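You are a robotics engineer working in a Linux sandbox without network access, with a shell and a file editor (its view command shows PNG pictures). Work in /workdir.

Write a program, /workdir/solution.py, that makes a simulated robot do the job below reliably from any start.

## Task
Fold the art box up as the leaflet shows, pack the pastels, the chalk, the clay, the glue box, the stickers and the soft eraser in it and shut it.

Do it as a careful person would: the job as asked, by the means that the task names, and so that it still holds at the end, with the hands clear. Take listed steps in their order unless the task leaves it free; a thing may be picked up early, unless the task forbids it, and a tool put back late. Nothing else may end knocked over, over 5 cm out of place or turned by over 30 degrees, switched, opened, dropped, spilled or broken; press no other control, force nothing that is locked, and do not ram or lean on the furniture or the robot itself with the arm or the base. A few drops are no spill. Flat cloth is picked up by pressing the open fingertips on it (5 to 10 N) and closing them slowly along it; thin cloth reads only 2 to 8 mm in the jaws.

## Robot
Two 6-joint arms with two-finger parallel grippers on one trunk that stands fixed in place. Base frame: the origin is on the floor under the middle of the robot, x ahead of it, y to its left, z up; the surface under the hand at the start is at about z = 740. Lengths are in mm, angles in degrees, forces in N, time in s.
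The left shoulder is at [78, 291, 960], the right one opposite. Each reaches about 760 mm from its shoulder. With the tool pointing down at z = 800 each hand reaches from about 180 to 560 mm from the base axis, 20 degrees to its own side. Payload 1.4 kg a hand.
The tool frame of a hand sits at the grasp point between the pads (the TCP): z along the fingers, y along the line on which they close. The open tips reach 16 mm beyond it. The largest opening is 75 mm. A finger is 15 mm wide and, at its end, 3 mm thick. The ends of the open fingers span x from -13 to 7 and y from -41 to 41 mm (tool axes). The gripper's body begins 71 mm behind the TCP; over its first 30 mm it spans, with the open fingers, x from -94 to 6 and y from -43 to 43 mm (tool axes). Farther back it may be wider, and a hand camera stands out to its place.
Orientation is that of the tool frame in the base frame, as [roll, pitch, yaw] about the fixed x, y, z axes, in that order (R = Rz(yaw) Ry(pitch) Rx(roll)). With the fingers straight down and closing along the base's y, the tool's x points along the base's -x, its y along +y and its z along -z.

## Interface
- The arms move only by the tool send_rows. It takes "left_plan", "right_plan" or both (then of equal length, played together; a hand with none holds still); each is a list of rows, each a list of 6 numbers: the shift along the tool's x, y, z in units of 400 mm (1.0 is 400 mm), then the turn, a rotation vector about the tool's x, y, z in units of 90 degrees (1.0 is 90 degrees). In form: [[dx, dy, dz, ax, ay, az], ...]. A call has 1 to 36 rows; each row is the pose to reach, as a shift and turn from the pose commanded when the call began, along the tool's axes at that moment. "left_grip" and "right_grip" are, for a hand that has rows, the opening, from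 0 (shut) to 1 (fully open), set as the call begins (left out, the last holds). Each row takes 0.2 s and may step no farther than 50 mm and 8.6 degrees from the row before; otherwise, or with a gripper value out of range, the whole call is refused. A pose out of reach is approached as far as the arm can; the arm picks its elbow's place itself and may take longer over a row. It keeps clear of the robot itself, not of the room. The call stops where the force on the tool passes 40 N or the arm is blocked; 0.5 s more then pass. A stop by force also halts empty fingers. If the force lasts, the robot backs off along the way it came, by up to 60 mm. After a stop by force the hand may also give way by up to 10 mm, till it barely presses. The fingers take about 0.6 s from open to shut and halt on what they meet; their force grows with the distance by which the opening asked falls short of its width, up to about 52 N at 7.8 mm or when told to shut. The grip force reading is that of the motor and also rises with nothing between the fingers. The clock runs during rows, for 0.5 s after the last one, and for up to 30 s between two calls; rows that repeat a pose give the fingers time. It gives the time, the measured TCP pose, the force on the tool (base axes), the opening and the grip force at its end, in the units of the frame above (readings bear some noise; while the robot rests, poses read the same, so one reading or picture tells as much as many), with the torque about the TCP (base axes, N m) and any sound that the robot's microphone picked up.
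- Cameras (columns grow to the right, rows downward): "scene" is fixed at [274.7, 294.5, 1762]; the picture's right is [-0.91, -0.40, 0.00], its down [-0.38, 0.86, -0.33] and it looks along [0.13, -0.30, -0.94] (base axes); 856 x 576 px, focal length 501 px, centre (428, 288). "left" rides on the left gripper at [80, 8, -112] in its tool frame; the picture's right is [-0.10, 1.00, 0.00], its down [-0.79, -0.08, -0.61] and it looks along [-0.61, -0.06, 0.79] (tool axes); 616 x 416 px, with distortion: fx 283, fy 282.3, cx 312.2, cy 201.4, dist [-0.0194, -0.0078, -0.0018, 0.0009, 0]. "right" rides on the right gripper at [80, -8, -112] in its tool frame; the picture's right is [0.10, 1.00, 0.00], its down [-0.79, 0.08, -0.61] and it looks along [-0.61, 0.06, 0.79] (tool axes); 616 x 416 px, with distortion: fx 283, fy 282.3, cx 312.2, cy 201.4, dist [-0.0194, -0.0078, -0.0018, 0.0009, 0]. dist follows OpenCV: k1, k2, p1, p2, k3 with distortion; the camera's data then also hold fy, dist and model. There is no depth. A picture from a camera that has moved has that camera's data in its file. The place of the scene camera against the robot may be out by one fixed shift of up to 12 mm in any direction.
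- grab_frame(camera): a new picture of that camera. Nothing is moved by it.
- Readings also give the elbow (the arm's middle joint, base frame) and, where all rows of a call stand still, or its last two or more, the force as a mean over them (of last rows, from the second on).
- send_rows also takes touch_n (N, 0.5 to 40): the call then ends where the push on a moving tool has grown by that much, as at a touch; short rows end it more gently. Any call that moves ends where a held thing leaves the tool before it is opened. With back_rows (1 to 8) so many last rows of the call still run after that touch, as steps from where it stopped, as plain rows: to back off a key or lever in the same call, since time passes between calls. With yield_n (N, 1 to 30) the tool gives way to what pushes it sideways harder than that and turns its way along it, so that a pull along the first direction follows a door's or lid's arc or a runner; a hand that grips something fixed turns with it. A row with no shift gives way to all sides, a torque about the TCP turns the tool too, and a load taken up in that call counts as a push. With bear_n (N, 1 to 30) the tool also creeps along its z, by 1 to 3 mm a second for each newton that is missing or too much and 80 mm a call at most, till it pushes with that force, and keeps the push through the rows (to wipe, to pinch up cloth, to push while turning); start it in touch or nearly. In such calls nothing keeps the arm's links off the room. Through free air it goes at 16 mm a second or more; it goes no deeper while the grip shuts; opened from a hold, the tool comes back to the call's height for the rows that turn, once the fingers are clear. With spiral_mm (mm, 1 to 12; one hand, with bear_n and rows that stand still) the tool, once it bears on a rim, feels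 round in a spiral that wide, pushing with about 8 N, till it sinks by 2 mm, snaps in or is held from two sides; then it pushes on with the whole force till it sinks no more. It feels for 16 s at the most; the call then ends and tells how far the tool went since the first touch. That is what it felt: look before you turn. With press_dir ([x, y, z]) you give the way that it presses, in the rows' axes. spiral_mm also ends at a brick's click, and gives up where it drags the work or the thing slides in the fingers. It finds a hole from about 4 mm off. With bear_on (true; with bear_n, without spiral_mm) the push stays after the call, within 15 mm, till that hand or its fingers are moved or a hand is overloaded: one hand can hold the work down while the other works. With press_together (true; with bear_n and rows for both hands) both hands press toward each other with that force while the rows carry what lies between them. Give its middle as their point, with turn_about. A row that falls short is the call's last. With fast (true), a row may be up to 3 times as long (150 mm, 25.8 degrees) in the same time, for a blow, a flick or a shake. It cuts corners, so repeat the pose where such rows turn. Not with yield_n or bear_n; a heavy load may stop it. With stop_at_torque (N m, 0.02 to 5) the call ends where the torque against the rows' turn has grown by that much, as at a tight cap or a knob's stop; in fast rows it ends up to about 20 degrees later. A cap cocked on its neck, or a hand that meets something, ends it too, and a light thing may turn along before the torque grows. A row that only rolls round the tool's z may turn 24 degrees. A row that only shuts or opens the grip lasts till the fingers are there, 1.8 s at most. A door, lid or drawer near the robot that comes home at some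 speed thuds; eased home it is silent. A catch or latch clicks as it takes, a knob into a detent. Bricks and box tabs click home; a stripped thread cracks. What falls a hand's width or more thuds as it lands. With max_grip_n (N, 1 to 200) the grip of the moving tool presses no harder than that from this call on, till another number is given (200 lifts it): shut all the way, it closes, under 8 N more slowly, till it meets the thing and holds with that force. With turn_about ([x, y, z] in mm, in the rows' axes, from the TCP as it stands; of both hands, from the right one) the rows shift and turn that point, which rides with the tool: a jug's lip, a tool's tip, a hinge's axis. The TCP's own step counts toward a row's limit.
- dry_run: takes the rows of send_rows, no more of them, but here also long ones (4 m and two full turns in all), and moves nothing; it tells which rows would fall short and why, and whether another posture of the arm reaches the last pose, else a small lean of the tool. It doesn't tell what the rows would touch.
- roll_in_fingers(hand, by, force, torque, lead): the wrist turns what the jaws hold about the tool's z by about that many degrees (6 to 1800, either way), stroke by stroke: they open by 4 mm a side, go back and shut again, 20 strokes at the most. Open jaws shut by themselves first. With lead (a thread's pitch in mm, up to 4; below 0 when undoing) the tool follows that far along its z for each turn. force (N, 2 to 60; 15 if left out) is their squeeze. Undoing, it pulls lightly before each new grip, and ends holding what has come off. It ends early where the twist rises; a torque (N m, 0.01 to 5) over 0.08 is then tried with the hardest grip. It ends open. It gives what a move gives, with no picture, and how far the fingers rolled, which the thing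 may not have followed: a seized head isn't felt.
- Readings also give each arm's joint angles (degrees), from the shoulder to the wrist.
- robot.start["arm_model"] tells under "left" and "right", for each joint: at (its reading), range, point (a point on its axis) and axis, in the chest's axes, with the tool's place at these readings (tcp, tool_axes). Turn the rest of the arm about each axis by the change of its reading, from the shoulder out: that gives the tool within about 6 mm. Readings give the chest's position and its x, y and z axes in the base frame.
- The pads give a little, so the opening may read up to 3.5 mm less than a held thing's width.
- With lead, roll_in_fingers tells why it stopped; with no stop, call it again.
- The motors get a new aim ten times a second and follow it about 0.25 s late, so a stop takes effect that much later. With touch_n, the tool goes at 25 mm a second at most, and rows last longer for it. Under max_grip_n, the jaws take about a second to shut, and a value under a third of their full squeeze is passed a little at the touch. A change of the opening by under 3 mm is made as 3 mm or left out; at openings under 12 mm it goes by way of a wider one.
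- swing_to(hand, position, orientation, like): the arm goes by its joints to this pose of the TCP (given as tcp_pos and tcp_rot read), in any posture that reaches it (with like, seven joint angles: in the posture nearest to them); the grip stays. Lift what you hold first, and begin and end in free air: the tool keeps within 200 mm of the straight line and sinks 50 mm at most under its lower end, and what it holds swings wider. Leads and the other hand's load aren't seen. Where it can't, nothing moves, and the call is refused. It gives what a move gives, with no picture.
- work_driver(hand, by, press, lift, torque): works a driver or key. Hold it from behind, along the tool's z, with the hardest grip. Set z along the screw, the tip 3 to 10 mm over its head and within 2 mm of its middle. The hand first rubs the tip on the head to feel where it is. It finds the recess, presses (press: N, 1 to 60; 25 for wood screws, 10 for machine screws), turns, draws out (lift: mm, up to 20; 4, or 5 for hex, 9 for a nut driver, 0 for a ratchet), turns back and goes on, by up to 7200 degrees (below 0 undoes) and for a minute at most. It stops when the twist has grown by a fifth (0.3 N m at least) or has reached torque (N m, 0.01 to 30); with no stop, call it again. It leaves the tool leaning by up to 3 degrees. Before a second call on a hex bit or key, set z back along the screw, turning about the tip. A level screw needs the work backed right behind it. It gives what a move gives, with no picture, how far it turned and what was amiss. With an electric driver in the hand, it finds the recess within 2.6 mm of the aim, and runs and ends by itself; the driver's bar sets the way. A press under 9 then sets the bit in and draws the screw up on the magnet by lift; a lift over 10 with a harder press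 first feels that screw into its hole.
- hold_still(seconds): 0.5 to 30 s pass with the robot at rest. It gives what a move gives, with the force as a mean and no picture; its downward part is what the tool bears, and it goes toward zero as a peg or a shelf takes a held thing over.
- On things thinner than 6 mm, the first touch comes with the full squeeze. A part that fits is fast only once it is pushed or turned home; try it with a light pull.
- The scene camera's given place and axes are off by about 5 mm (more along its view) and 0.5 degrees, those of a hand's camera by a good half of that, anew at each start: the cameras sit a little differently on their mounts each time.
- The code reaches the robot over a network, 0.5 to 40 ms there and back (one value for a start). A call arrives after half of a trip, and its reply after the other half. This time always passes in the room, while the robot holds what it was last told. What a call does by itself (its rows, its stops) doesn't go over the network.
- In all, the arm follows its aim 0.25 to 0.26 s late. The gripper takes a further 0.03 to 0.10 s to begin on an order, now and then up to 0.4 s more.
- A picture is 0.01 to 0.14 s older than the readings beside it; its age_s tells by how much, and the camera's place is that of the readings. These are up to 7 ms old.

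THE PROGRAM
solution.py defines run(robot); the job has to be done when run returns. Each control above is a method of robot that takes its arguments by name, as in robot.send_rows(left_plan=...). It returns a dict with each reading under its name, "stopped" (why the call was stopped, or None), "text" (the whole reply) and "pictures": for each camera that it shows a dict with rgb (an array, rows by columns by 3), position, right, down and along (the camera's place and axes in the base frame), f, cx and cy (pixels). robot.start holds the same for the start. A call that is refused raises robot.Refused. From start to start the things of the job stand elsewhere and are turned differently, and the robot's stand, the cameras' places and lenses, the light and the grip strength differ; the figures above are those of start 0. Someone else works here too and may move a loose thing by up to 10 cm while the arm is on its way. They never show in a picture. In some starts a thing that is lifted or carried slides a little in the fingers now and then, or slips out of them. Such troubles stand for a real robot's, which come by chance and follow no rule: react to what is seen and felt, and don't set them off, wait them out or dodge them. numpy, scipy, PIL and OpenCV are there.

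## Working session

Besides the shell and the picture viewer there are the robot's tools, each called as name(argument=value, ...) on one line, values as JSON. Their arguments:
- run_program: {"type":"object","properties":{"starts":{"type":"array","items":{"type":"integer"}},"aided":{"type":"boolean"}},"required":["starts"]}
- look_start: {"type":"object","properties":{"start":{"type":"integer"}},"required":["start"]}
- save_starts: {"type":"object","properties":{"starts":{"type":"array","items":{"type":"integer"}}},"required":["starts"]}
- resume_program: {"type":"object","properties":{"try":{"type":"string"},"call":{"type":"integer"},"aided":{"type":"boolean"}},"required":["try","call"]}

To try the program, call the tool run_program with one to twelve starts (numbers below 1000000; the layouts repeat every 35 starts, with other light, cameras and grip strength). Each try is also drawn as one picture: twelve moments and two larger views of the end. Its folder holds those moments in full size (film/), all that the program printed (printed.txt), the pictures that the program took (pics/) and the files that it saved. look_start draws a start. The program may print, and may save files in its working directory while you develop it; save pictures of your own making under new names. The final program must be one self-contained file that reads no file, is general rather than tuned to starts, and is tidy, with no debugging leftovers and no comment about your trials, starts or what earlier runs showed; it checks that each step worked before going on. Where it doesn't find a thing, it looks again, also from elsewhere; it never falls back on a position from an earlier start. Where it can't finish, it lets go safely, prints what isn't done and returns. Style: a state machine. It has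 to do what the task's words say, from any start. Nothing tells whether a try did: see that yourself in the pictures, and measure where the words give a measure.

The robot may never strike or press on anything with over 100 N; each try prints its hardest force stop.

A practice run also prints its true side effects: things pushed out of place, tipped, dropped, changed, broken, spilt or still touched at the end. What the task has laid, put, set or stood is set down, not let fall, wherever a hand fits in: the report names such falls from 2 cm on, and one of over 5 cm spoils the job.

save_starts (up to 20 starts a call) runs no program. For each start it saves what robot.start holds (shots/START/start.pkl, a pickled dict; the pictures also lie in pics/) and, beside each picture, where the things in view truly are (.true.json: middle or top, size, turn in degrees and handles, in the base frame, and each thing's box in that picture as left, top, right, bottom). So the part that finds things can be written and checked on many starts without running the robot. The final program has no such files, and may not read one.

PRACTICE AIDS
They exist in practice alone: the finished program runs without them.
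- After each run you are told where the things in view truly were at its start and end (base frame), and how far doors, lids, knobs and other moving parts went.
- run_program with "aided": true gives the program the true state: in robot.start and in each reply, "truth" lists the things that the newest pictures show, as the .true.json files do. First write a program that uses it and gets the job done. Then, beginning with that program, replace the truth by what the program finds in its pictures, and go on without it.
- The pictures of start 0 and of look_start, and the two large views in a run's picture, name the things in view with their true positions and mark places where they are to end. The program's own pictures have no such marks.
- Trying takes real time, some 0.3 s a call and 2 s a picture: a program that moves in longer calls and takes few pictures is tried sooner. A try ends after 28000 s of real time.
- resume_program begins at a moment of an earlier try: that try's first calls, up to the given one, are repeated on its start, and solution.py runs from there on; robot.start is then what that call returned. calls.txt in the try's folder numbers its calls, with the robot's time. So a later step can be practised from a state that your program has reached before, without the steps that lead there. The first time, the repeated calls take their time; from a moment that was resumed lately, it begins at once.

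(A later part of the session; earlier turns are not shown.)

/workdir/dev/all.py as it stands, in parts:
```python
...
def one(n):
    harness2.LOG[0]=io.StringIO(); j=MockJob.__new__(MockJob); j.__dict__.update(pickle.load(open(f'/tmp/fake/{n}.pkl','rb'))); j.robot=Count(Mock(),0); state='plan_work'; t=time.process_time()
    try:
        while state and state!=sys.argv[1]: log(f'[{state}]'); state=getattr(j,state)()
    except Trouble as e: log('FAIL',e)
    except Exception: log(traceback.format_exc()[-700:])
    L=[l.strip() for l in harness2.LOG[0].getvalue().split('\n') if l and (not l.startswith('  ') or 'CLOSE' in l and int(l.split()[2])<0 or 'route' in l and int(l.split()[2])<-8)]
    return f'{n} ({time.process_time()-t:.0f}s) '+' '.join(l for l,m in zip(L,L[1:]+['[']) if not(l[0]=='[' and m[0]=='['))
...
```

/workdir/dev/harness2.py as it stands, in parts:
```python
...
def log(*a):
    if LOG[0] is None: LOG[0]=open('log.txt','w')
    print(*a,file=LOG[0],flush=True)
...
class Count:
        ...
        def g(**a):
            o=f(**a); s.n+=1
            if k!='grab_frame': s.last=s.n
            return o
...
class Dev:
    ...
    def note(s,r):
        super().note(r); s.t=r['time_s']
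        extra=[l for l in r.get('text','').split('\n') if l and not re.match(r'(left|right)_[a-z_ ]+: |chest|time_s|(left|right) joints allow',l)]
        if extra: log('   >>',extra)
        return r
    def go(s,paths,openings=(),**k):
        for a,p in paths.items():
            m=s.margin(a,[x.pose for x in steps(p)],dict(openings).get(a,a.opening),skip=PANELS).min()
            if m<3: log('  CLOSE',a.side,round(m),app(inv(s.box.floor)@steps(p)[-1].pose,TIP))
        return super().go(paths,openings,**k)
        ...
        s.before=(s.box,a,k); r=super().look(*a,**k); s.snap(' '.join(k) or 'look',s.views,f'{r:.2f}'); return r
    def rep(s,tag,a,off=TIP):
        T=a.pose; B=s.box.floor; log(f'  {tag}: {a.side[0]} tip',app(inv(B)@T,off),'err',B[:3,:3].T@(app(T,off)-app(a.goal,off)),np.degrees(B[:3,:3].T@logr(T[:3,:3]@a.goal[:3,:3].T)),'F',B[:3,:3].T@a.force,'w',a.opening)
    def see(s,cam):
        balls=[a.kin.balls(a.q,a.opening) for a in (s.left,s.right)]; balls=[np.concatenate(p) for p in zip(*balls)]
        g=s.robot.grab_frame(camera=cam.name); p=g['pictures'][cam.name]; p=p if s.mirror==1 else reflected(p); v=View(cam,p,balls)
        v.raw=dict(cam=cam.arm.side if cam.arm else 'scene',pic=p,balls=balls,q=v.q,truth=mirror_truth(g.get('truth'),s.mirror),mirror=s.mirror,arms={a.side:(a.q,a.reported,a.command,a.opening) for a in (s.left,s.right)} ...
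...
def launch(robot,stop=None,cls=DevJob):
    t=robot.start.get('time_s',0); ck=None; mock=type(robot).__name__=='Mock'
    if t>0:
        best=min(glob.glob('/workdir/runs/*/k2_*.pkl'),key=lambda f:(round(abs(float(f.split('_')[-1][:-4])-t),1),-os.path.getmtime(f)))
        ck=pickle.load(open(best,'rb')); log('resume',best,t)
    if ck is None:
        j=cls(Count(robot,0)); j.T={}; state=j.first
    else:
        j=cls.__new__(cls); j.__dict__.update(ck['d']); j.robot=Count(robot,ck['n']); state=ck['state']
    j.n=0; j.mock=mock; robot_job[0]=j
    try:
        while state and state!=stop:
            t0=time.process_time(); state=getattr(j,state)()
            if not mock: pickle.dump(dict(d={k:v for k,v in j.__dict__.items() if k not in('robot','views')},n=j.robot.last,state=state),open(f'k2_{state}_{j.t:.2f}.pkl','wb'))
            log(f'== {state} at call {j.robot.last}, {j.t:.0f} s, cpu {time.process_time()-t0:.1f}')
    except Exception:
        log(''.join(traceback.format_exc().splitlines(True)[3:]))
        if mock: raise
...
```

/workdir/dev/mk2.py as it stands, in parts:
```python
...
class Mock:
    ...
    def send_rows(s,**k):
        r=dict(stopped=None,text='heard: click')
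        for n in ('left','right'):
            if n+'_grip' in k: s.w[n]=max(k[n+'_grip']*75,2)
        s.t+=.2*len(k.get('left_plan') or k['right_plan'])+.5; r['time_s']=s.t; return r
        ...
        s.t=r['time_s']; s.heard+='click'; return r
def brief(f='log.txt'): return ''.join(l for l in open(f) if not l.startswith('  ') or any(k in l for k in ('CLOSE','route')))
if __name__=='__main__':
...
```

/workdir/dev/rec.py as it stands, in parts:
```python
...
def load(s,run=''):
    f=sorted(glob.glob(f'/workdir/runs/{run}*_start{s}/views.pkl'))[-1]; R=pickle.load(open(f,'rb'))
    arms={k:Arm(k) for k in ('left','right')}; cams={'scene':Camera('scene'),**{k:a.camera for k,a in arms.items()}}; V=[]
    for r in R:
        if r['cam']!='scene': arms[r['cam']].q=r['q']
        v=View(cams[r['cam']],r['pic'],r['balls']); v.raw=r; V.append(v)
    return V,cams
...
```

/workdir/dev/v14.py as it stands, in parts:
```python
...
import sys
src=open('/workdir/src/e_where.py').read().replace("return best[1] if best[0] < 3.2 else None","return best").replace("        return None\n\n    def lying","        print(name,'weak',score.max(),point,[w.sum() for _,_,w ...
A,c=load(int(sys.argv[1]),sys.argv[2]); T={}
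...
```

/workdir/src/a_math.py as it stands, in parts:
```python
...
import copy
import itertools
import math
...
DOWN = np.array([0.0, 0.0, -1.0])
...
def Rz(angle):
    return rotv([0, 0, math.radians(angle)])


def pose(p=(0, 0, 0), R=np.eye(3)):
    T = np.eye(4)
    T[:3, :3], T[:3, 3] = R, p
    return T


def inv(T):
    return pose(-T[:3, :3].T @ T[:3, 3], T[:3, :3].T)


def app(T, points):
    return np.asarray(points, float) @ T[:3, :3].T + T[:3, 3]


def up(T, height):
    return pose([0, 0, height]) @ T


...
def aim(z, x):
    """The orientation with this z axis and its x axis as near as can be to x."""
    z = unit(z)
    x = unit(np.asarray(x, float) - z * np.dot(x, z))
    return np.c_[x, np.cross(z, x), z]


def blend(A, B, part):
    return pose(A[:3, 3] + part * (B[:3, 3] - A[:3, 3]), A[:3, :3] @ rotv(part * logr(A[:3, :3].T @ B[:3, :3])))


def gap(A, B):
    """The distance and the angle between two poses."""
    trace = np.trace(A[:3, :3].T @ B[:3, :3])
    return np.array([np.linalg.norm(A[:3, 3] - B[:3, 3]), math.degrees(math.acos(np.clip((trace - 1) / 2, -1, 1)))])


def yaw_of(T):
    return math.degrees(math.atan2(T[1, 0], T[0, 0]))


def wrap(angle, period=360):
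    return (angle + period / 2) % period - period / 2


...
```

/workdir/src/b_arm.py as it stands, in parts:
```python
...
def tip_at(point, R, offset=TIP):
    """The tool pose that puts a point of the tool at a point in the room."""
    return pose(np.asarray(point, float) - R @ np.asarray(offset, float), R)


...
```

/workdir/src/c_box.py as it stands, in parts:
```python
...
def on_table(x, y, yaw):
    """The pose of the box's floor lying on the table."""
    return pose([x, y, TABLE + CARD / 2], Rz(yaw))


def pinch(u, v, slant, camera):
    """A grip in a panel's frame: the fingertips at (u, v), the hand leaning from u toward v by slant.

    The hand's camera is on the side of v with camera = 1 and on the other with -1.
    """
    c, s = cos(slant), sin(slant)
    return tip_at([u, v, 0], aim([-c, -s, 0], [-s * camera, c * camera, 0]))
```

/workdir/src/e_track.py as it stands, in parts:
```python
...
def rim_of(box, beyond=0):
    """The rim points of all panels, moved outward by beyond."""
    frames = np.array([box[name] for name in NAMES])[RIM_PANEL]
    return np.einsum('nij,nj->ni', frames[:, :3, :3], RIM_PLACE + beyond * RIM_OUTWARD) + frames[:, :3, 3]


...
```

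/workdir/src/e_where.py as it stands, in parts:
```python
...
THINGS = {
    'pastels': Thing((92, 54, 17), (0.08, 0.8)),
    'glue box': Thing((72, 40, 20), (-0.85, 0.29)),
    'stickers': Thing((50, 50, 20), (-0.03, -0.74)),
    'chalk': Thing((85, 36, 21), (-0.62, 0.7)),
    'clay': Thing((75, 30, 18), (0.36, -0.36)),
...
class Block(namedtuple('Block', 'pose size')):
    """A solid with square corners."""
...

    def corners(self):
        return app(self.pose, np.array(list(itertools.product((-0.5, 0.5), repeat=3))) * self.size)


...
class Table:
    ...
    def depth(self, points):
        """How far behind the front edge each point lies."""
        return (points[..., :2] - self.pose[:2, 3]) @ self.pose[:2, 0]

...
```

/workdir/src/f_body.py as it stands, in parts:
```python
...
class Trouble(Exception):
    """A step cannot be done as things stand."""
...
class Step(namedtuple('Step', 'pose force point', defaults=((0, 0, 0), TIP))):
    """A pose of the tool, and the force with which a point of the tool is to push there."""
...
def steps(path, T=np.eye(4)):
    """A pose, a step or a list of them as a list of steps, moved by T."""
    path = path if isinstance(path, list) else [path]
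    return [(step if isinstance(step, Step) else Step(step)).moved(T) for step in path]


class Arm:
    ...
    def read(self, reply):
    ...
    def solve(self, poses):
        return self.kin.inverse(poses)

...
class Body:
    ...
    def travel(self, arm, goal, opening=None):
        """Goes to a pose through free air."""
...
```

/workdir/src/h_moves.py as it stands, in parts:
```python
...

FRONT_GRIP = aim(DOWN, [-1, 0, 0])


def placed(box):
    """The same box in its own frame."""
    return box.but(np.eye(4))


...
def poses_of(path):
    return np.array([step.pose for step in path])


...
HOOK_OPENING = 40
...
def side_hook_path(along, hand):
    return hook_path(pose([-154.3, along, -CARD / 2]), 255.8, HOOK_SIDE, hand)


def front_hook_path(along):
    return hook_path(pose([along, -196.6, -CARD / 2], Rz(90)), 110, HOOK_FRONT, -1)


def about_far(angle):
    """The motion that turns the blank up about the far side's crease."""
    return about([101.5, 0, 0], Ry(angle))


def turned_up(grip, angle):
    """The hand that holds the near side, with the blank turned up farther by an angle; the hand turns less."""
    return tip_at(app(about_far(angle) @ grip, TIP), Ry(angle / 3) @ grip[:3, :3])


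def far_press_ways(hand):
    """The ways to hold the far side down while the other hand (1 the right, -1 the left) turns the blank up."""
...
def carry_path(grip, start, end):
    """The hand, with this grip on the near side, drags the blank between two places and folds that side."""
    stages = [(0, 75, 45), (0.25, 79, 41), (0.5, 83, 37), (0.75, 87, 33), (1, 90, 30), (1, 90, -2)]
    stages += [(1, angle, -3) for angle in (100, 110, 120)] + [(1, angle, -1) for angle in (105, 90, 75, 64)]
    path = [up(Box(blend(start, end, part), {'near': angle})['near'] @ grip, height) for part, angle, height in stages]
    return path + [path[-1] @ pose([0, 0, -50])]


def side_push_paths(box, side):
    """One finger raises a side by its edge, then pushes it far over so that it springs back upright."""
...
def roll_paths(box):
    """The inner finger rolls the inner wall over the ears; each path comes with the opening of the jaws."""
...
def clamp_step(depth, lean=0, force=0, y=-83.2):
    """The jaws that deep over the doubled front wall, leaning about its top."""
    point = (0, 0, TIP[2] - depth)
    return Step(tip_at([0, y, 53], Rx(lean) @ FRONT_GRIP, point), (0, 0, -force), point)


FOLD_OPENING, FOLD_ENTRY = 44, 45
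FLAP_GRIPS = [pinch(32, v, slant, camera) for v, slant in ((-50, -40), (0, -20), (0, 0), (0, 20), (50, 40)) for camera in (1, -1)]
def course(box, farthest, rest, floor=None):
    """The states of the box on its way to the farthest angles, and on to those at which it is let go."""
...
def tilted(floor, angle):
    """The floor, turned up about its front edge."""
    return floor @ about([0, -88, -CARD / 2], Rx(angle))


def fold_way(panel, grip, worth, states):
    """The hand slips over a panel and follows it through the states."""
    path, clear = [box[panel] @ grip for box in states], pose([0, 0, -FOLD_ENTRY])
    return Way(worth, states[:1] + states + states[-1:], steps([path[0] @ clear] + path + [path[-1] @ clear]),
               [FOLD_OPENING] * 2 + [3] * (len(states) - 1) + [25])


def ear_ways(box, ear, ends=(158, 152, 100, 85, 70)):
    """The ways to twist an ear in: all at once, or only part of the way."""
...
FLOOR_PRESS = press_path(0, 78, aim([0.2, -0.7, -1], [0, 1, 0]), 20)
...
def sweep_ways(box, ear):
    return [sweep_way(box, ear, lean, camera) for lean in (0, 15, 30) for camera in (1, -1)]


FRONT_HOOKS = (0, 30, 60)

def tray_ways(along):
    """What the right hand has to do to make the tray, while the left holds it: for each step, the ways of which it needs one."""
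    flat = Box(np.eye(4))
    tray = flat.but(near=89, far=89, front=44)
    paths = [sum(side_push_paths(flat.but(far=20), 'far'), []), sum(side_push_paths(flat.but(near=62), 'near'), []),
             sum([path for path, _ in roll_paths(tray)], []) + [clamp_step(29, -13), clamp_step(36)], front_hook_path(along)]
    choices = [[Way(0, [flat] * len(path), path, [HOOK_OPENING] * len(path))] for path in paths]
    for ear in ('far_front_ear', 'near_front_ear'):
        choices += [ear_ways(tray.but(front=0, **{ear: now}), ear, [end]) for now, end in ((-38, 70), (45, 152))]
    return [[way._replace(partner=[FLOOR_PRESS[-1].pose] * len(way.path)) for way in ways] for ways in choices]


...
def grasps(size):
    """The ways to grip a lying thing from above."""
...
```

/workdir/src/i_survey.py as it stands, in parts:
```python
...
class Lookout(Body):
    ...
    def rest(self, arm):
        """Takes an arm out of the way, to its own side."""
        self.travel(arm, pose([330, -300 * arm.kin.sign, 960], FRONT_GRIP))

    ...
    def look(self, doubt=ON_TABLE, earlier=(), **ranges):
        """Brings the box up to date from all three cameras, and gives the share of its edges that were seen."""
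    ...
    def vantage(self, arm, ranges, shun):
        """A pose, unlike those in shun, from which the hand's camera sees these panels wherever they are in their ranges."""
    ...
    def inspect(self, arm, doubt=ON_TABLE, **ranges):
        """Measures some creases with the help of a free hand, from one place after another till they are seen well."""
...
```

```bash
cd /workdir && cat > src/j_work.py <<'E'


# ---------------------------------------------------------------- working on the box

class Worker(Lookout):
    """Plans and does the single moves on the box."""
    hold = None  # the right hand's pose in the box's frame while it holds the front wall
    pressing = False  # whether the left hand holds the floor down

    def follow(self, arm, path, opening=None, **options):
        """Moves through steps that are given in the box's frame."""
        self.go({arm: steps(path, self.box.floor)}, {} if opening is None else {arm: opening}, **options)

    def approach(self, arm, path, opening):
        self.travel(arm, self.box.floor @ steps(path)[0].pose, opening)

    def lift_off(self, arm, height=60):
        self.go({arm: [up(arm.pose, 5), up(arm.pose, height)]})

    def hold_down(self, arm, path, opening):
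        self.approach(arm, path, opening)
        self.follow(arm, path[1], wait=1)
        self.follow(arm, path[2:], stride=5, wait=1)

    def hook(self, arm, path):
        self.approach(arm, path, HOOK_OPENING)
        self.follow(arm, path[1], wait=1)
        self.follow(arm, path[2:4], stride=5, wait=1)
        self.follow(arm, path[4:6], stride=5, wait=1)
        self.follow(arm, path[6:], stride=8, turn=5)

    def hold_floor(self):
        if not self.pressing:
            self.hold_down(self.left, FLOOR_PRESS, 60)
            self.pressing = True

    def hold_front(self):
        if self.hold is None:
            self.approach(self.right, up(FRONT_HOLD, 55), 36)
            self.follow(self.right, FRONT_HOLD, wait=1)
            self.grip(self.right, 0, max_grip_n=200)
            self.rep('front', self.right)
            if not 5 < self.right.opening < 14:
                raise Trouble('the front wall is not in the jaws')
            self.hold = FRONT_HOLD
        if self.pressing:
            self.lift_off(self.left, 70)
            self.pressing = False

    def release_front(self):
        if self.hold is not None:
            self.grip(self.right, 30)
            self.lift_off(self.right, 55)
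            self.hold = None

    def room_for(self, box):
        """The least room round a box."""
        rim = rim_of(box)[::4]
        return min([block.room(rim, 0).min() for block in (Block(pose(TRUNK.mean(0)), TRUNK[1] - TRUNK[0]), *self.blocks.values())])

    def places(self):
        """Where the box could be put, each place with its worth: the nearer, the better."""
        here = self.box.floor
        grid = itertools.product(range(345, 496, 25), range(-155, 96, 25), range(-38, 46, 8)) if self.hold is not None else ()
        places = [T for T in itertools.starmap(on_table, grid) if self.table.depth(T[:3, 3]) > 70]
        return [(0, here)] + [(-3 - gap(here, T) @ [0.02, 0.1], T) for T in places]

    def best_way(self, arm, ways, places=None):
        """The best of some ways to do a step: (worth, place for the box, way), or None."""
        partner, options, best = self.other(arm), [], None
        costs, spots = map(np.array, zip(*places or self.places()))

        @functools.cache
        def free(k):
            return k == 0 or min(self.room_for(self.box.but(blend(self.box.floor, spots[k], part))) for part in (1, 0.7, 0.35)) > 12

        for way in ways:
            if self.hold is not None:
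                way = way._replace(partner=[box.floor @ self.hold for box in way.states])
            slack = arm.solve(spots[:, None] @ poses_of(way.path))[1].min(1)
            if way.partner:
                slack = np.minimum(slack, partner.solve(spots[:, None] @ np.array(way.partner))[1].min(1))
            options += [(way.worth + costs[k], min(slack[k], 12), k, way) for k in np.flatnonzero(slack > 2)]
        options = (option for option in sorted(options, key=lambda option: -option[0] - option[1]) if free(option[2]))
        for worth, margin, k, way in itertools.islice(options, 1500):
            least = max(2, best[0] - worth) if best else 2
            if best and margin <= least:
                break
            postures = arm.solve(spots[k] @ poses_of(way.path))[0]
            others = partner.solve(spots[k] @ np.array(way.partner))[0] if way.partner else [None] * len(postures)
            for box, q, opening, other in list(zip(way.states, postures, way.openings, others))[::-1]:
                box = box.but(spots[k] @ box.floor)
                margin = min(margin, self.room(arm, q, opening, box, other, PANELS))
                if other is not None and margin > least:
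                    margin = min(margin, self.room(partner, other, 20, None, q, PANELS, PANELS))
                if self.hold is not None and margin > least:
                    margin = min(margin, self.room_for(box))
                if margin <= least:
                    break
            else:
                best = worth + margin, spots[k], way
        return best

    def choose(self, arm, ways):
        """Chooses one of some ways to do a step and a place for the box, and takes the box there."""
        best = self.best_way(arm, ways)
        if best is None:
            raise Trouble(f'the {arm.name} hand cannot reach its work')
        worth, place, way = best
        self.log('plan', round(worth), *[(place[:2, 3].round(), round(yaw_of(place)))] * int(gap(place, self.box.floor).max() > 0.1))
        if gap(place, self.box.floor).max() > 0.1:
            self.present(place)
        return way

    def present(self, place):
        """Slides the box to a place by its front wall, its back raised off the table."""
        lift = 12 if self.box.angles['back'] < 15 else 3
        self.travel(self.left, pose([330, 380, 960], FRONT_GRIP))
        self.go({self.right: [floor @ self.hold for floor in (tilted(self.box.floor, lift), tilted(place, lift), place)]},
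                turn=5, wait=1)
        self.box = self.box.but(place)
        self.look(back=(-5, 60))

    def fold(self, arm, panel, ways):
        """Grips a panel, takes the box through the states of one of the ways, and lets go."""
        way = self.choose(arm, ways)
        grip = inv(way.states[1][panel]) @ way.path[1].pose
        states = [box.but(self.box.floor @ box.floor) for box in way.states[1:-1]]
        if gap(states[0].floor, self.box.floor)[1] > 5:
            self.go({self.right: states[0].floor @ self.hold}, turn=4, wait=1)
            self.box = self.box.but(states[0].floor)
            self.look(IN_HAND, back=(-20, 10))

        def both(states):
            paths = {arm: [box[panel] @ grip for box in states]}
            return paths if self.hold is None else {**paths, self.right: [box.floor @ self.hold for box in states]}

        entry = self.box[panel] @ grip
        self.travel(arm, entry @ pose([0, 0, -FOLD_ENTRY]), FOLD_OPENING)
        self.go({arm: entry}, wait=1)
        self.go(both(states[:1]), {arm: 0}, wait=3, max_grip_n=200)
        self.rep('grip', arm)
        self.go(both(states[1:13]), wait=1)
        self.rep('bent', arm)
        self.go(both(states[13:]), wait=1)
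        self.box = states[-1]
        self.grip(arm, 25, 3)
        self.go({arm: arm.goal @ pose([0, 0, -FOLD_ENTRY])})

    def sweep(self, arm, way):
        self.approach(arm, way.path, way.openings[0])
        self.follow(arm, way.path[1], wait=1)
        for opening, stage in itertools.groupby(zip(way.openings[2:], way.path[2:]), key=lambda pair: pair[0]):
            self.follow(arm, [step for _, step in stage], opening, stride=10, wait=0 if opening else 2, max_grip_n=200)
            self.rep(f'swept {opening}', arm)


# ---------------------------------------------------------------- moving things

GRIP_FORCE, OVER_WALLS = 12, 62


class Mover(Worker):
    """Picks things up and sets them down."""

    def plan_move(self, name, targets):
        """The best arm, grasp and target (worth, pose) for moving a thing; None if there is none."""
        block, best = self.blocks[name], (-np.inf, None)
        choices, (worths, goals) = grasps(block.size), map(np.array, zip(*targets))
        for arm in (self.left, self.right):
            def margins(poses, openings, height):
                parked = self.other(arm).solve(REST[self.other(arm).side])[0]
                return np.min([self.margin(arm, up(poses, h), openings, other=parked, touching=['floor'], skip=[name])
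                               for h in (0, height / 2, height)] + [np.full(len(poses), 8)], 0)

            picks = margins(block.pose @ np.array([g.pose for g in choices]), [min(g.width + 26, 75) for g in choices], 40)
            for grasp, margin in sorted(zip(choices, picks), key=lambda pair: -pair[0].worth - pair[1]):
                if margin > 2 and grasp.worth + margin + worths.max() + 8 > best[0]:
                    puts = margins(goals @ grasp.held, grasp.width + 8, OVER_WALLS)
                    scores = np.where(puts > 0, grasp.worth + margin + worths + puts, -np.inf)
                    best = max(best, (scores.max(), (arm, grasp, goals[scores.argmax()])), key=lambda pair: pair[0])
        return best[1]

    def hover(self, arm, T, opening):
        """Goes to where the hand's camera sees what lies at a grasp, and takes pictures."""
        poses = np.array([T @ pose([0, 0, -back]) for back in range(120, 39, -20)])
        self.travel(arm, poses[np.argmax(np.minimum(self.margin(arm, poses, opening), 8))], opening)
        return [self.see(arm.camera), self.see(self.scene)]

    def settle(self, arm, T):
        """Goes to a pose close by and takes out what the arm's friction leaves it short by."""
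        self.go({arm: T}, stride=10, wait=1)
        miss = (T[:3, 3] - arm.pose[:3, 3]) * [1, 1, 0]
        if np.linalg.norm(miss) > 1.5:
            self.go({arm: pose(miss) @ T}, wait=1)

    def pick(self, name, targets):
        """Picks a thing up, and gives the arm, the grasp and the target; None if there is no way to."""
        for _ in range(4):
            plan, before = self.plan_move(name, targets), self.blocks[name]
            if plan is None:
                return None
            arm, grasp, _ = plan
            self.rest(self.other(arm))
            self.find_again(name, self.hover(arm, before.pose @ grasp.pose, 75))
            block = self.blocks[name] = self.blocks[name].aligned(before)
            self.log('  pick', name, arm.side, round(grasp.worth), gap(block.pose, before.pose))
            if block.size != before.size or (gap(block.pose, before.pose) > [8, 8]).any():
                continue
            T = block.pose @ grasp.pose
            self.travel(arm, up(T, 32), min(grasp.width + 26, 75))
            self.settle(arm, T)
            self.rep('at ' + name, arm)
            if arm.pose[2, 3] < T[2, 3] + 7:
                self.grip(arm, 0, 6, max_grip_n=GRIP_FORCE)
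            self.go({arm: [up(T, 15), up(T, 40)]}, stride=10)
            self.rep('lifted', arm)
            if abs(arm.opening - grasp.width + 1.5) < 5:
                arm.load = Block(inv(grasp.held), self.blocks.pop(name).size)
                return plan
            self.go({arm: T}, stride=10)
            self.grip(arm, 75)
            self.lift_off(arm, 40)
        raise Trouble(f'the {name} does not stay in the hand')

    def move_thing(self, name, targets):
        """Takes a thing to one of the targets and looks where it lies; False if there is no way to."""
        plan = self.pick(name, targets)
        if plan is None:
            return False
        arm, grasp, target = plan
        T, size = target @ grasp.held, arm.load.size
        self.travel(arm, up(T, OVER_WALLS))
        self.settle(arm, up(T, 12))
        self.go({arm: Step(pose((T[:3, 3] - arm.pose[:3, 3]) * [0.5, 0.5, 0]) @ T, (0, 0, -2))}, stride=4, wait=1)
        self.rep('put', arm)
        self.grip(arm, grasp.width + 8)
        arm.load, self.blocks[name] = None, Block(target, size)
        self.go({arm: [up(T, 20), up(T, OVER_WALLS)]}, stride=12)
        self.find_again(name, self.hover(arm, T, 75), target[2, 3] - size[2] / 2 - TABLE)
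        self.log('  put', name, gap(self.blocks[name].aligned(Block(target, size)).pose, target))
        return True

    def free_spots(self, name, boxes):
        """The best places (worth, pose) on the table for a thing, clear of the other things and of the box in these states."""
        block = self.blocks[name]
        radius = np.hypot(*block.size[:2]) / 2
        spots = np.array(list(itertools.product(range(250, 541, 20), range(-500, 521, 20), [TABLE + block.size[2] / 2])))
        room = np.min([other.room(spots, radius + 25 * (key == 'table')) for key, other in self.blocks.items() if key != name]
                      + [box.room(spots, radius + 10) for box in boxes] + [self.table.depth(spots) - radius + 20], 0)
        worth = np.minimum(room, 40) / 4 - np.linalg.norm(spots - block.pose[:3, 3], axis=1) / 60
        return [(worth[k], pose(spots[k], Rz(yaw))) for k in np.argsort(-worth)[:40] if room[k] > 20 for yaw in range(0, 360, 90)]

    def park(self, name, boxes):
        spots = self.free_spots(name, boxes)
        if not spots or not self.move_thing(name, spots):
            raise Trouble(f'the {name} cannot be moved to a better place')
E
cat > src/k_job.py <<'E'


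# ---------------------------------------------------------------- the job

Plan = namedtuple('Plan', 'carrier press grip place along')

# what each thing is to lie on, and where that is in the box (x, y, yaw)
PACKING = {'pastels': (-30, 32, 0), 'chalk': 'pastels', 'clay': (-33, -42, 0), 'glue box': (54, 0, 90),
           'stickers': 'glue box', 'soft eraser': 'clay'}


class Job(Mover):
    """The job as a state machine: each state is a method that gives the name of the next."""
    first = "survey"

    def work_places(self, along):
        """The places for making the tray, with the front wall hooked there: (worth, place, things in the way, along)."""
        table, choices = self.table, tray_ways(along)
        places = np.array([on_table(*p) for p in itertools.product(range(370, 491, 15), range(-236, 101, 16), range(-50, 1, 5))])
        slack = self.left.solve(places @ FLOOR_PRESS[0].pose)[1] + 2
        for ways in choices:
            places, slack = places[slack > 2], slack[slack > 2]
            slack = np.minimum(slack, np.max([self.right.solve(places[:, None] @ poses_of(way.path))[1].min(1) for way in ways], 0))
        hand = self.right.kin.hand(HOOK_OPENING)
        swept = np.vstack([np.c_[app(T, hand[:, :3]), hand[:, 3]] for ways in choices[:4] for T in poses_of(ways[0].path)])
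        low, rim = swept[swept[:, 2] - swept[:, 3] < 30], rim_of(placed(self.box))[::3]
        for place, worth in zip(places[slack > 2], np.minimum(slack[slack > 2], 7)):
            dragged = np.vstack([app(blend(self.box.floor, place, part), rim) for part in (0.25, 0.5, 0.75, 1)])
            room = min(table.room(dragged[-len(rim):], -10).min(),
                       table.depth(app(place, [(-10, -87, 0), (-10, 87, 0), (along - 20, -215, 0)])).min())
            overhang = max(-table.depth(app(place, [(-101, -87, 0), (-101, 87, 0)])).min(), 0)
            rooms = {name: min(self.blocks[name].room(dragged, 0).min(), self.blocks[name].room(app(place, low[:, :3]), low[:, 3]).min() + 8)
                     for name in THINGS}
            crowded = [name for name in rooms if rooms[name] < 14]
            if room > 12:
                room = min([room, 30] + [rooms[name] for name in rooms if name not in crowded])
                worth += room / 6 - overhang / 10 - along / 30 - gap(place, self.box.floor) @ [0.005, 0.02] - 6 * len(crowded)
                yield worth, place, crowded, along

    def plan_work(self):
        """Chooses which hand takes the blank up and where the tray is to be made, and clears that place."""
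        hooks = [(self.best_way(self.other(arm), far_press_ways(arm.kin.sign)), arm) for arm in (self.left, self.right)]
        hooks = sorted([(*found, arm) for found, arm in hooks if found], key=lambda hook: -hook[0])
        places = sorted((option for along in FRONT_HOOKS for option in self.work_places(along)), key=lambda option: -option[0])
        for (worth, place, crowded, along), (_, _, way, arm) in itertools.product(places, hooks):
            grip = pinch(24, 80 * arm.kin.sign - app(way.path[-1].pose, TIP)[1], 28 * arm.kin.sign, arm.kin.sign)
            cleared = copy.copy(self)
            cleared.blocks = {name: block for name, block in self.blocks.items() if name not in crowded}
            if (cleared.margin(arm, carry_path(grip, self.box.floor, place), 20, skip=PANELS).min() > 3
                    and all(cleared.best_way(self.right, ways, [(0, place)]) for ways in tray_ways(along)[::-1])):
                self.plan = Plan(arm, way.path, grip, place, along)
                self.log('work', round(worth, 1), place[:2, 3], round(yaw_of(place)), crowded, along, arm.side, [round(h[0]) for h in hooks])
                for name in crowded:
                    swept = [blend(self.box.floor, place, part) for part in np.linspace(0, 1, 5)] + [place @ pose([0, -70, 0])]
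                    self.park(name, [self.box.but(floor) for floor in swept])
                for arm in (self.left, self.right):
                    self.rest(arm)
                return 'hook_side'
        raise Trouble(f'there is no room to fold the box {len(hooks)} {len(places)}')

    def hook_side(self):
        arm, holder = self.plan.carrier, self.other(self.plan.carrier)
        self.look()
        self.hold_down(holder, self.plan.press, 0)
        self.hook(arm, side_hook_path(-app(self.plan.grip, TIP)[1], arm.kin.sign))
        self.go({arm: arm.pose @ pose([0, 18 * arm.kin.sign, 0])}, {arm: 0}, stride=5, wait=4, max_grip_n=200)
        self.rep('side', arm)
        if arm.opening < 1:
            raise Trouble('the near side is not in the jaws')
        grip = inv(self.box.floor) @ arm.pose
        self.follow(arm, [turned_up(grip, turn) for turn in (7, 14, 21, 27)], wait=1)
        self.follow(arm, [turned_up(grip, turn) for turn in (21, 14, 9)])
        self.lift_off(holder, 30)
        self.box = self.box.but(self.box.floor @ about_far(30), far=22, near=25)
        self.rest(holder)
        self.box = self.box.but(self.box.floor @ about_far(-30))
        return 'carry_blank'

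    def carry_blank(self):
        arm, path = self.plan.carrier, carry_path(self.plan.grip, self.box.floor, self.plan.place @ pose([-9, 0, 0]))
        self.go({arm: path[0]})
        self.go({arm: path[1:6]}, turn=5, wait=1)
        self.go({arm: path[6:9]}, wait=1)
        self.go({arm: path[9:-1]}, wait=1)
        self.grip(arm, 30, 4)
        self.box = self.box.but(self.plan.place, near=60, far=18)
        self.go({arm: path[-1]})
        self.approach(self.left, FLOOR_PRESS, 60)
        self.inspect(self.right, 2.5 * ON_TABLE, near=(30, 90), far=(0, 40))
        return 'raise_sides'

    def raise_sides(self):
        self.hold_floor()
        side = next((side for side in ('far', 'near') if self.box.angles[side] < 80), None)
        if side is None:
            return 'front_ears'
        way, back = side_push_paths(self.box, side)
        self.approach(self.right, way, 40)
        self.follow(self.right, way[1], wait=1)
        self.follow(self.right, way[2:], stride=8, wait=2)
        self.follow(self.right, back, stride=8)
        self.box = self.box.but(**{side: 89, side + '_front_ear': -38, side + '_back_ear': -38})
        self.inspect(self.right, **{side: (20, 110), side + '_front_ear': (-60, 10)})
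        return 'raise_sides'

    def front_ears(self):
        self.hold_floor()
        ear = next((ear for ear in ('far_front_ear', 'near_front_ear') if self.box.angles[ear] < 72), None)
        if ear is None:
            return 'raise_front'
        self.fold(self.right, ear, ear_ways(self.box, ear))
        self.inspect(self.right, **{ear: (-40, 120)})
        return 'front_ears'

    def raise_front(self):
        self.hold_floor()
        path = front_hook_path(self.plan.along)
        self.hook(self.right, path)
        self.follow(self.right, [pose(shift) @ path[-1].pose for shift in ([0, -25, 0], [0, -50, 40])], stride=10)
        self.box = self.box.but(front=44)
        self.inspect(self.right, front=(0, 80), top=(0, 40))
        return 'roll_front' if self.box.angles['front'] > 25 else 'raise_front'

    def roll_front(self):
        self.hold_floor()
        right, paths = self.right, roll_paths(self.box)
        self.approach(right, paths[0][0], 60)
        self.follow(right, paths[0][0][1])
        self.follow(right, paths[0][0][2:], stride=10)
        for path, opening in paths[1:]:
            self.follow(right, path, opening, stride=8)
        return 'lock_front'

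    def lock_front(self):
        right = self.right
        self.heard = ''
        for _ in range(3):
            self.follow(right, [clamp_step(29, -13, 3, -78), clamp_step(29, -5, 3, -81)], 0, turn=2, wait=2, max_grip_n=200)
            self.rep('shut', right)
            self.follow(right, clamp_step(29, 0), 0, turn=3, wait=4, max_grip_n=6)
            self.rep('light', right)
            self.follow(right, clamp_step(36, 0, 14), stride=5, wait=2)
            self.rep('slid', right)
            self.follow(right, clamp_step(36, -8, 12), turn=3, wait=1)
            self.rep('rock', right)
            if 'click' in self.heard:
                break
        self.follow(right, clamp_step(38), turn=3)
        self.box = self.box.but(front=90, top=85, inner=95, near=90, far=90, near_front_ear=90, far_front_ear=90)
        self.grip(right, 30, max_grip_n=200)
        self.follow(right, up(clamp_step(38).pose, 70))
        self.inspect(right, front=(40, 95))
        if self.box.angles['front'] < 80:
            raise Trouble('the front wall does not stay up')
        return 'back_ears'

    def back_ears(self):
        self.hold_front()
        ear = next((ear for ear in ('near_back_ear', 'far_back_ear') if self.box.angles[ear] < 75), None)
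        if ear is None:
            return 'raise_lid'
        self.sweep(self.left, self.choose(self.left, sweep_ways(self.box, ear)))
        self.box = self.box.but(**{ear: 92})
        self.inspect(self.left, **{ear: (-40, 120)})
        return 'back_ears'

    def raise_lid(self):
        self.hold_front()
        box = placed(self.box).but(back=0)
        courses = [(-abs(flap) / 10, course(box.but(tilted(box.floor, 14), back=-3), dict(back=92, flap=flap), dict(back=30, flap=0), box.floor))
                   for flap in (0, -10, 10)]
        self.fold(self.left, 'flap', [fold_way('flap', grip, *c) for grip in FLAP_GRIPS for c in courses])
        self.inspect(self.left, back=(0, 60), lid=(-15, 15), flap=(-20, 20))
        return 'fold_wings' if self.box.angles['back'] > 15 else 'raise_lid'

    def fold_wings(self):
        self.hold_front()
        wing = next((wing for wing in ('near_wing', 'far_wing') if self.box.angles[wing] < 74), None)
        if wing is None:
            return 'fold_flap'
        box, way = placed(self.box), 1 if wing == 'far_wing' else -1
        grips = [pinch(36, 48 * way, slant * way, camera) for slant in (45, 60, 80) for camera in (1, -1)]
        courses = [(min(end - 151, 0) / 5 - abs(last - 40) / 10, course(box, {'back': last, wing: end}, {'back': 30, wing: end / 2 + 7}))
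                   for last in (25, 47, 70) for end in (151, 110, 90) if end > 2 * box.angles[wing] + 10 or end > 150]
        self.fold(self.left, wing, [fold_way(wing, grip, *c) for grip in grips for c in courses])
        self.inspect(self.left, back=(5, 60), **{wing: (0, 110)})
        return 'fold_wings'

    def fold_flap(self):
        self.hold_front()
        courses = [((end - 150) / 3 + last / 10, course(placed(self.box), dict(back=last, flap=end), dict(back=30, flap=end / 2 + 6)))
                   for end in (150, 140, 130, 120) for last in (10, 20, 35)]
        self.fold(self.left, 'flap', [fold_way('flap', grip, *c) for grip in FLAP_GRIPS for c in courses])
        self.inspect(self.left, back=(5, 60), flap=(0, 110))
        return 'pack' if self.box.angles['flap'] > 55 else 'fold_flap'

    def slots(self, name):
        """The places (worth, pose) in the box for a thing."""
        slot, height = PACKING[name], self.blocks[name].size[2] / 2
        if slot in self.blocks:
            base = self.blocks[slot].pose @ pose([0, 0, self.blocks[slot].size[2] / 2])
        else:
            base = self.box.floor @ pose([*slot[:2], CARD / 2], Rz(slot[2]))
        return [(0, base @ pose([0, 0, height], Rz(yaw))) for yaw in range(0, 360, 90 if name == 'stickers' else 180)]

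    def packed(self, name):
        corners = app(inv(self.box.floor), self.blocks[name].corners())
        return (np.abs(corners) < [96, 80, 49]).all()

    def pack(self):
        self.release_front()
        name = next((name for name in PACKING if not self.packed(name)), None)
        if name is None:
            return 'shut_lid'
        if not self.move_thing(name, self.slots(name)):
            self.park(name, [self.box])
        return 'pack'
E
rm src/j_job.py
python3 - <<'E'
s=open('/workdir/src/a_math.py').read().replace("import itertools","import functools\nimport itertools"); open('/workdir/src/a_math.py','w').write(s)
s=open('/workdir/src/h_moves.py').read()
s=s.replace("FRONT_GRIP = aim(DOWN, [-1, 0, 0])\n","FRONT_GRIP = aim(DOWN, [-1, 0, 0])\nFRONT_HOLD = tip_at([0, -83.2, 18], FRONT_GRIP)\nREST = {'left': pose([330, 300, 960], FRONT_GRIP), 'right': pose([330, -300, 960], FRONT_GRIP)}\n")
s=s.replace("def tray_ways(along):","@functools.cache\ndef tray_ways(along):")
open('/workdir/src/h_moves.py','w').write(s)
s=open('/workdir/src/i_survey.py').read()
s=s.replace("        self.travel(arm, pose([330, -300 * arm.kin.sign, 960], FRONT_GRIP))","        if gap(arm.goal, REST[arm.side]).max() > 1:\n            self.travel(arm, REST[arm.side])")
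open('/workdir/src/i_survey.py','w').write(s)
s=open('/workdir/src/e_where.py').read()
s=s.replace('''    def corners(self):''','''    def aligned(self, other):
        """The same solid, with its frame turned to lie as nearly as it can like that of another."""
        turn = yaw_of(other.pose) - yaw_of(self.pose)
        return Block(self.pose @ pose(R=Rz(turn - wrap(turn, 90 if self.size[0] == self.size[1] else 180))), self.size)

    def corners(self):''')
open('/workdir/src/e_where.py','w').write(s)
s=open('/workdir/dev/harness2.py').read()
s=s.replace("chest|time_s|","chest|time_s|head pan|")
s=s.replace("    def rep(s,tag","""    def inspect(s,arm,*a,**k):
        if s.mock: return s.travel(arm,s.vantage(arm,k,[]),75)
        return super().inspect(arm,*a,**k)
    def hover(s,arm,T,o):
        if s.mock: s.see=lambda c:None
        return super().hover(arm,T,o)
    def find_again(s,name,views,*a):
        if s.mock: return
        super().find_again(name,views,*a); t={t['name']:t for v in views for t in v.raw['truth']}.get(name); b=s.blocks[name]
        pickle.dump(dict(raw=[v.raw for v in views],poses=[v.pose for v in views],wood=[v.camera.wood for v in views],name=name,a=a),open(f'thing_{s.robot.n:03d}.pkl','wb'))
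        if t: log('  found',name,b.pose[:3,3],'err',b.pose[:3,3]-app(s.shift,t['centre']),round(wrap(yaw_of(b.pose)-t['yaw'],90 if name=='stickers' else 180)),b.size,'tilt',t.get('tilt'))
    def rep(s,tag""")
s=s.replace("        while state and state!=stop:\n            t0=time.process_time(); state=getattr(j,state)()","        same=0\n        while state and state!=stop:\n            t0=time.process_time(); was=state; state=getattr(j,state)(); same=(same+1)*(was==state)\n            if same>(9 if state=='pack' else 5): raise Trouble('loop')")
s=s.replace("for k,v in j.__dict__.items() if k not in('robot','views')}","for k,v in j.__dict__.items() if k not in('robot','views','see')}")
open('/workdir/dev/harness2.py','w').write(s)
s=open('/workdir/dev/mk2.py').read()
s=s.replace("s.w[n]=max(k[n+'_grip']*75,2)","s.w[n]=max(k[n+'_grip']*75,2 if k.get('max_grip_n')!=GRIP_FORCE else 0)")
s=s.replace("def brief(","""    def plan_move(s,*a):
        r=super().plan_move(*a); s.width=r and r[1].width; return r
    def grip(s,arm,o,*a,**k):
        super().grip(arm,o,*a,**k)
        if k.get('max_grip_n')==GRIP_FORCE: arm.opening=s.robot.r.w[arm.name]=s.width
        elif o==0 and k: arm.opening=s.robot.r.w[arm.name]=9
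def brief(""")
open('/workdir/dev/mk2.py','w').write(s)
s=open('/workdir/dev/all.py').read()
s=s.replace("        while state and state!=sys.argv[1]: log(f'[{state}]'); state=getattr(j,state)()","        k=0\n        while state and state!=sys.argv[1] and k<45: k+=1; log(f'[{state}]'); state=getattr(j,state)()")
open('/workdir/dev/all.py','w').write(s)
E
cd dev; python3 fake.py $(seq 0 34) >/dev/null; time python3 all.py shut_lid 1 25 2>&1 | cut -c1-1500
```

```text
1 (174s) [plan_work] FAIL there is no room to fold the box 1 1519
25 (551s) [plan_work] FAIL there is no room to fold the box 2 1519
real	9m18.571s
user	12m5.640s
sys	0m0.236s
```

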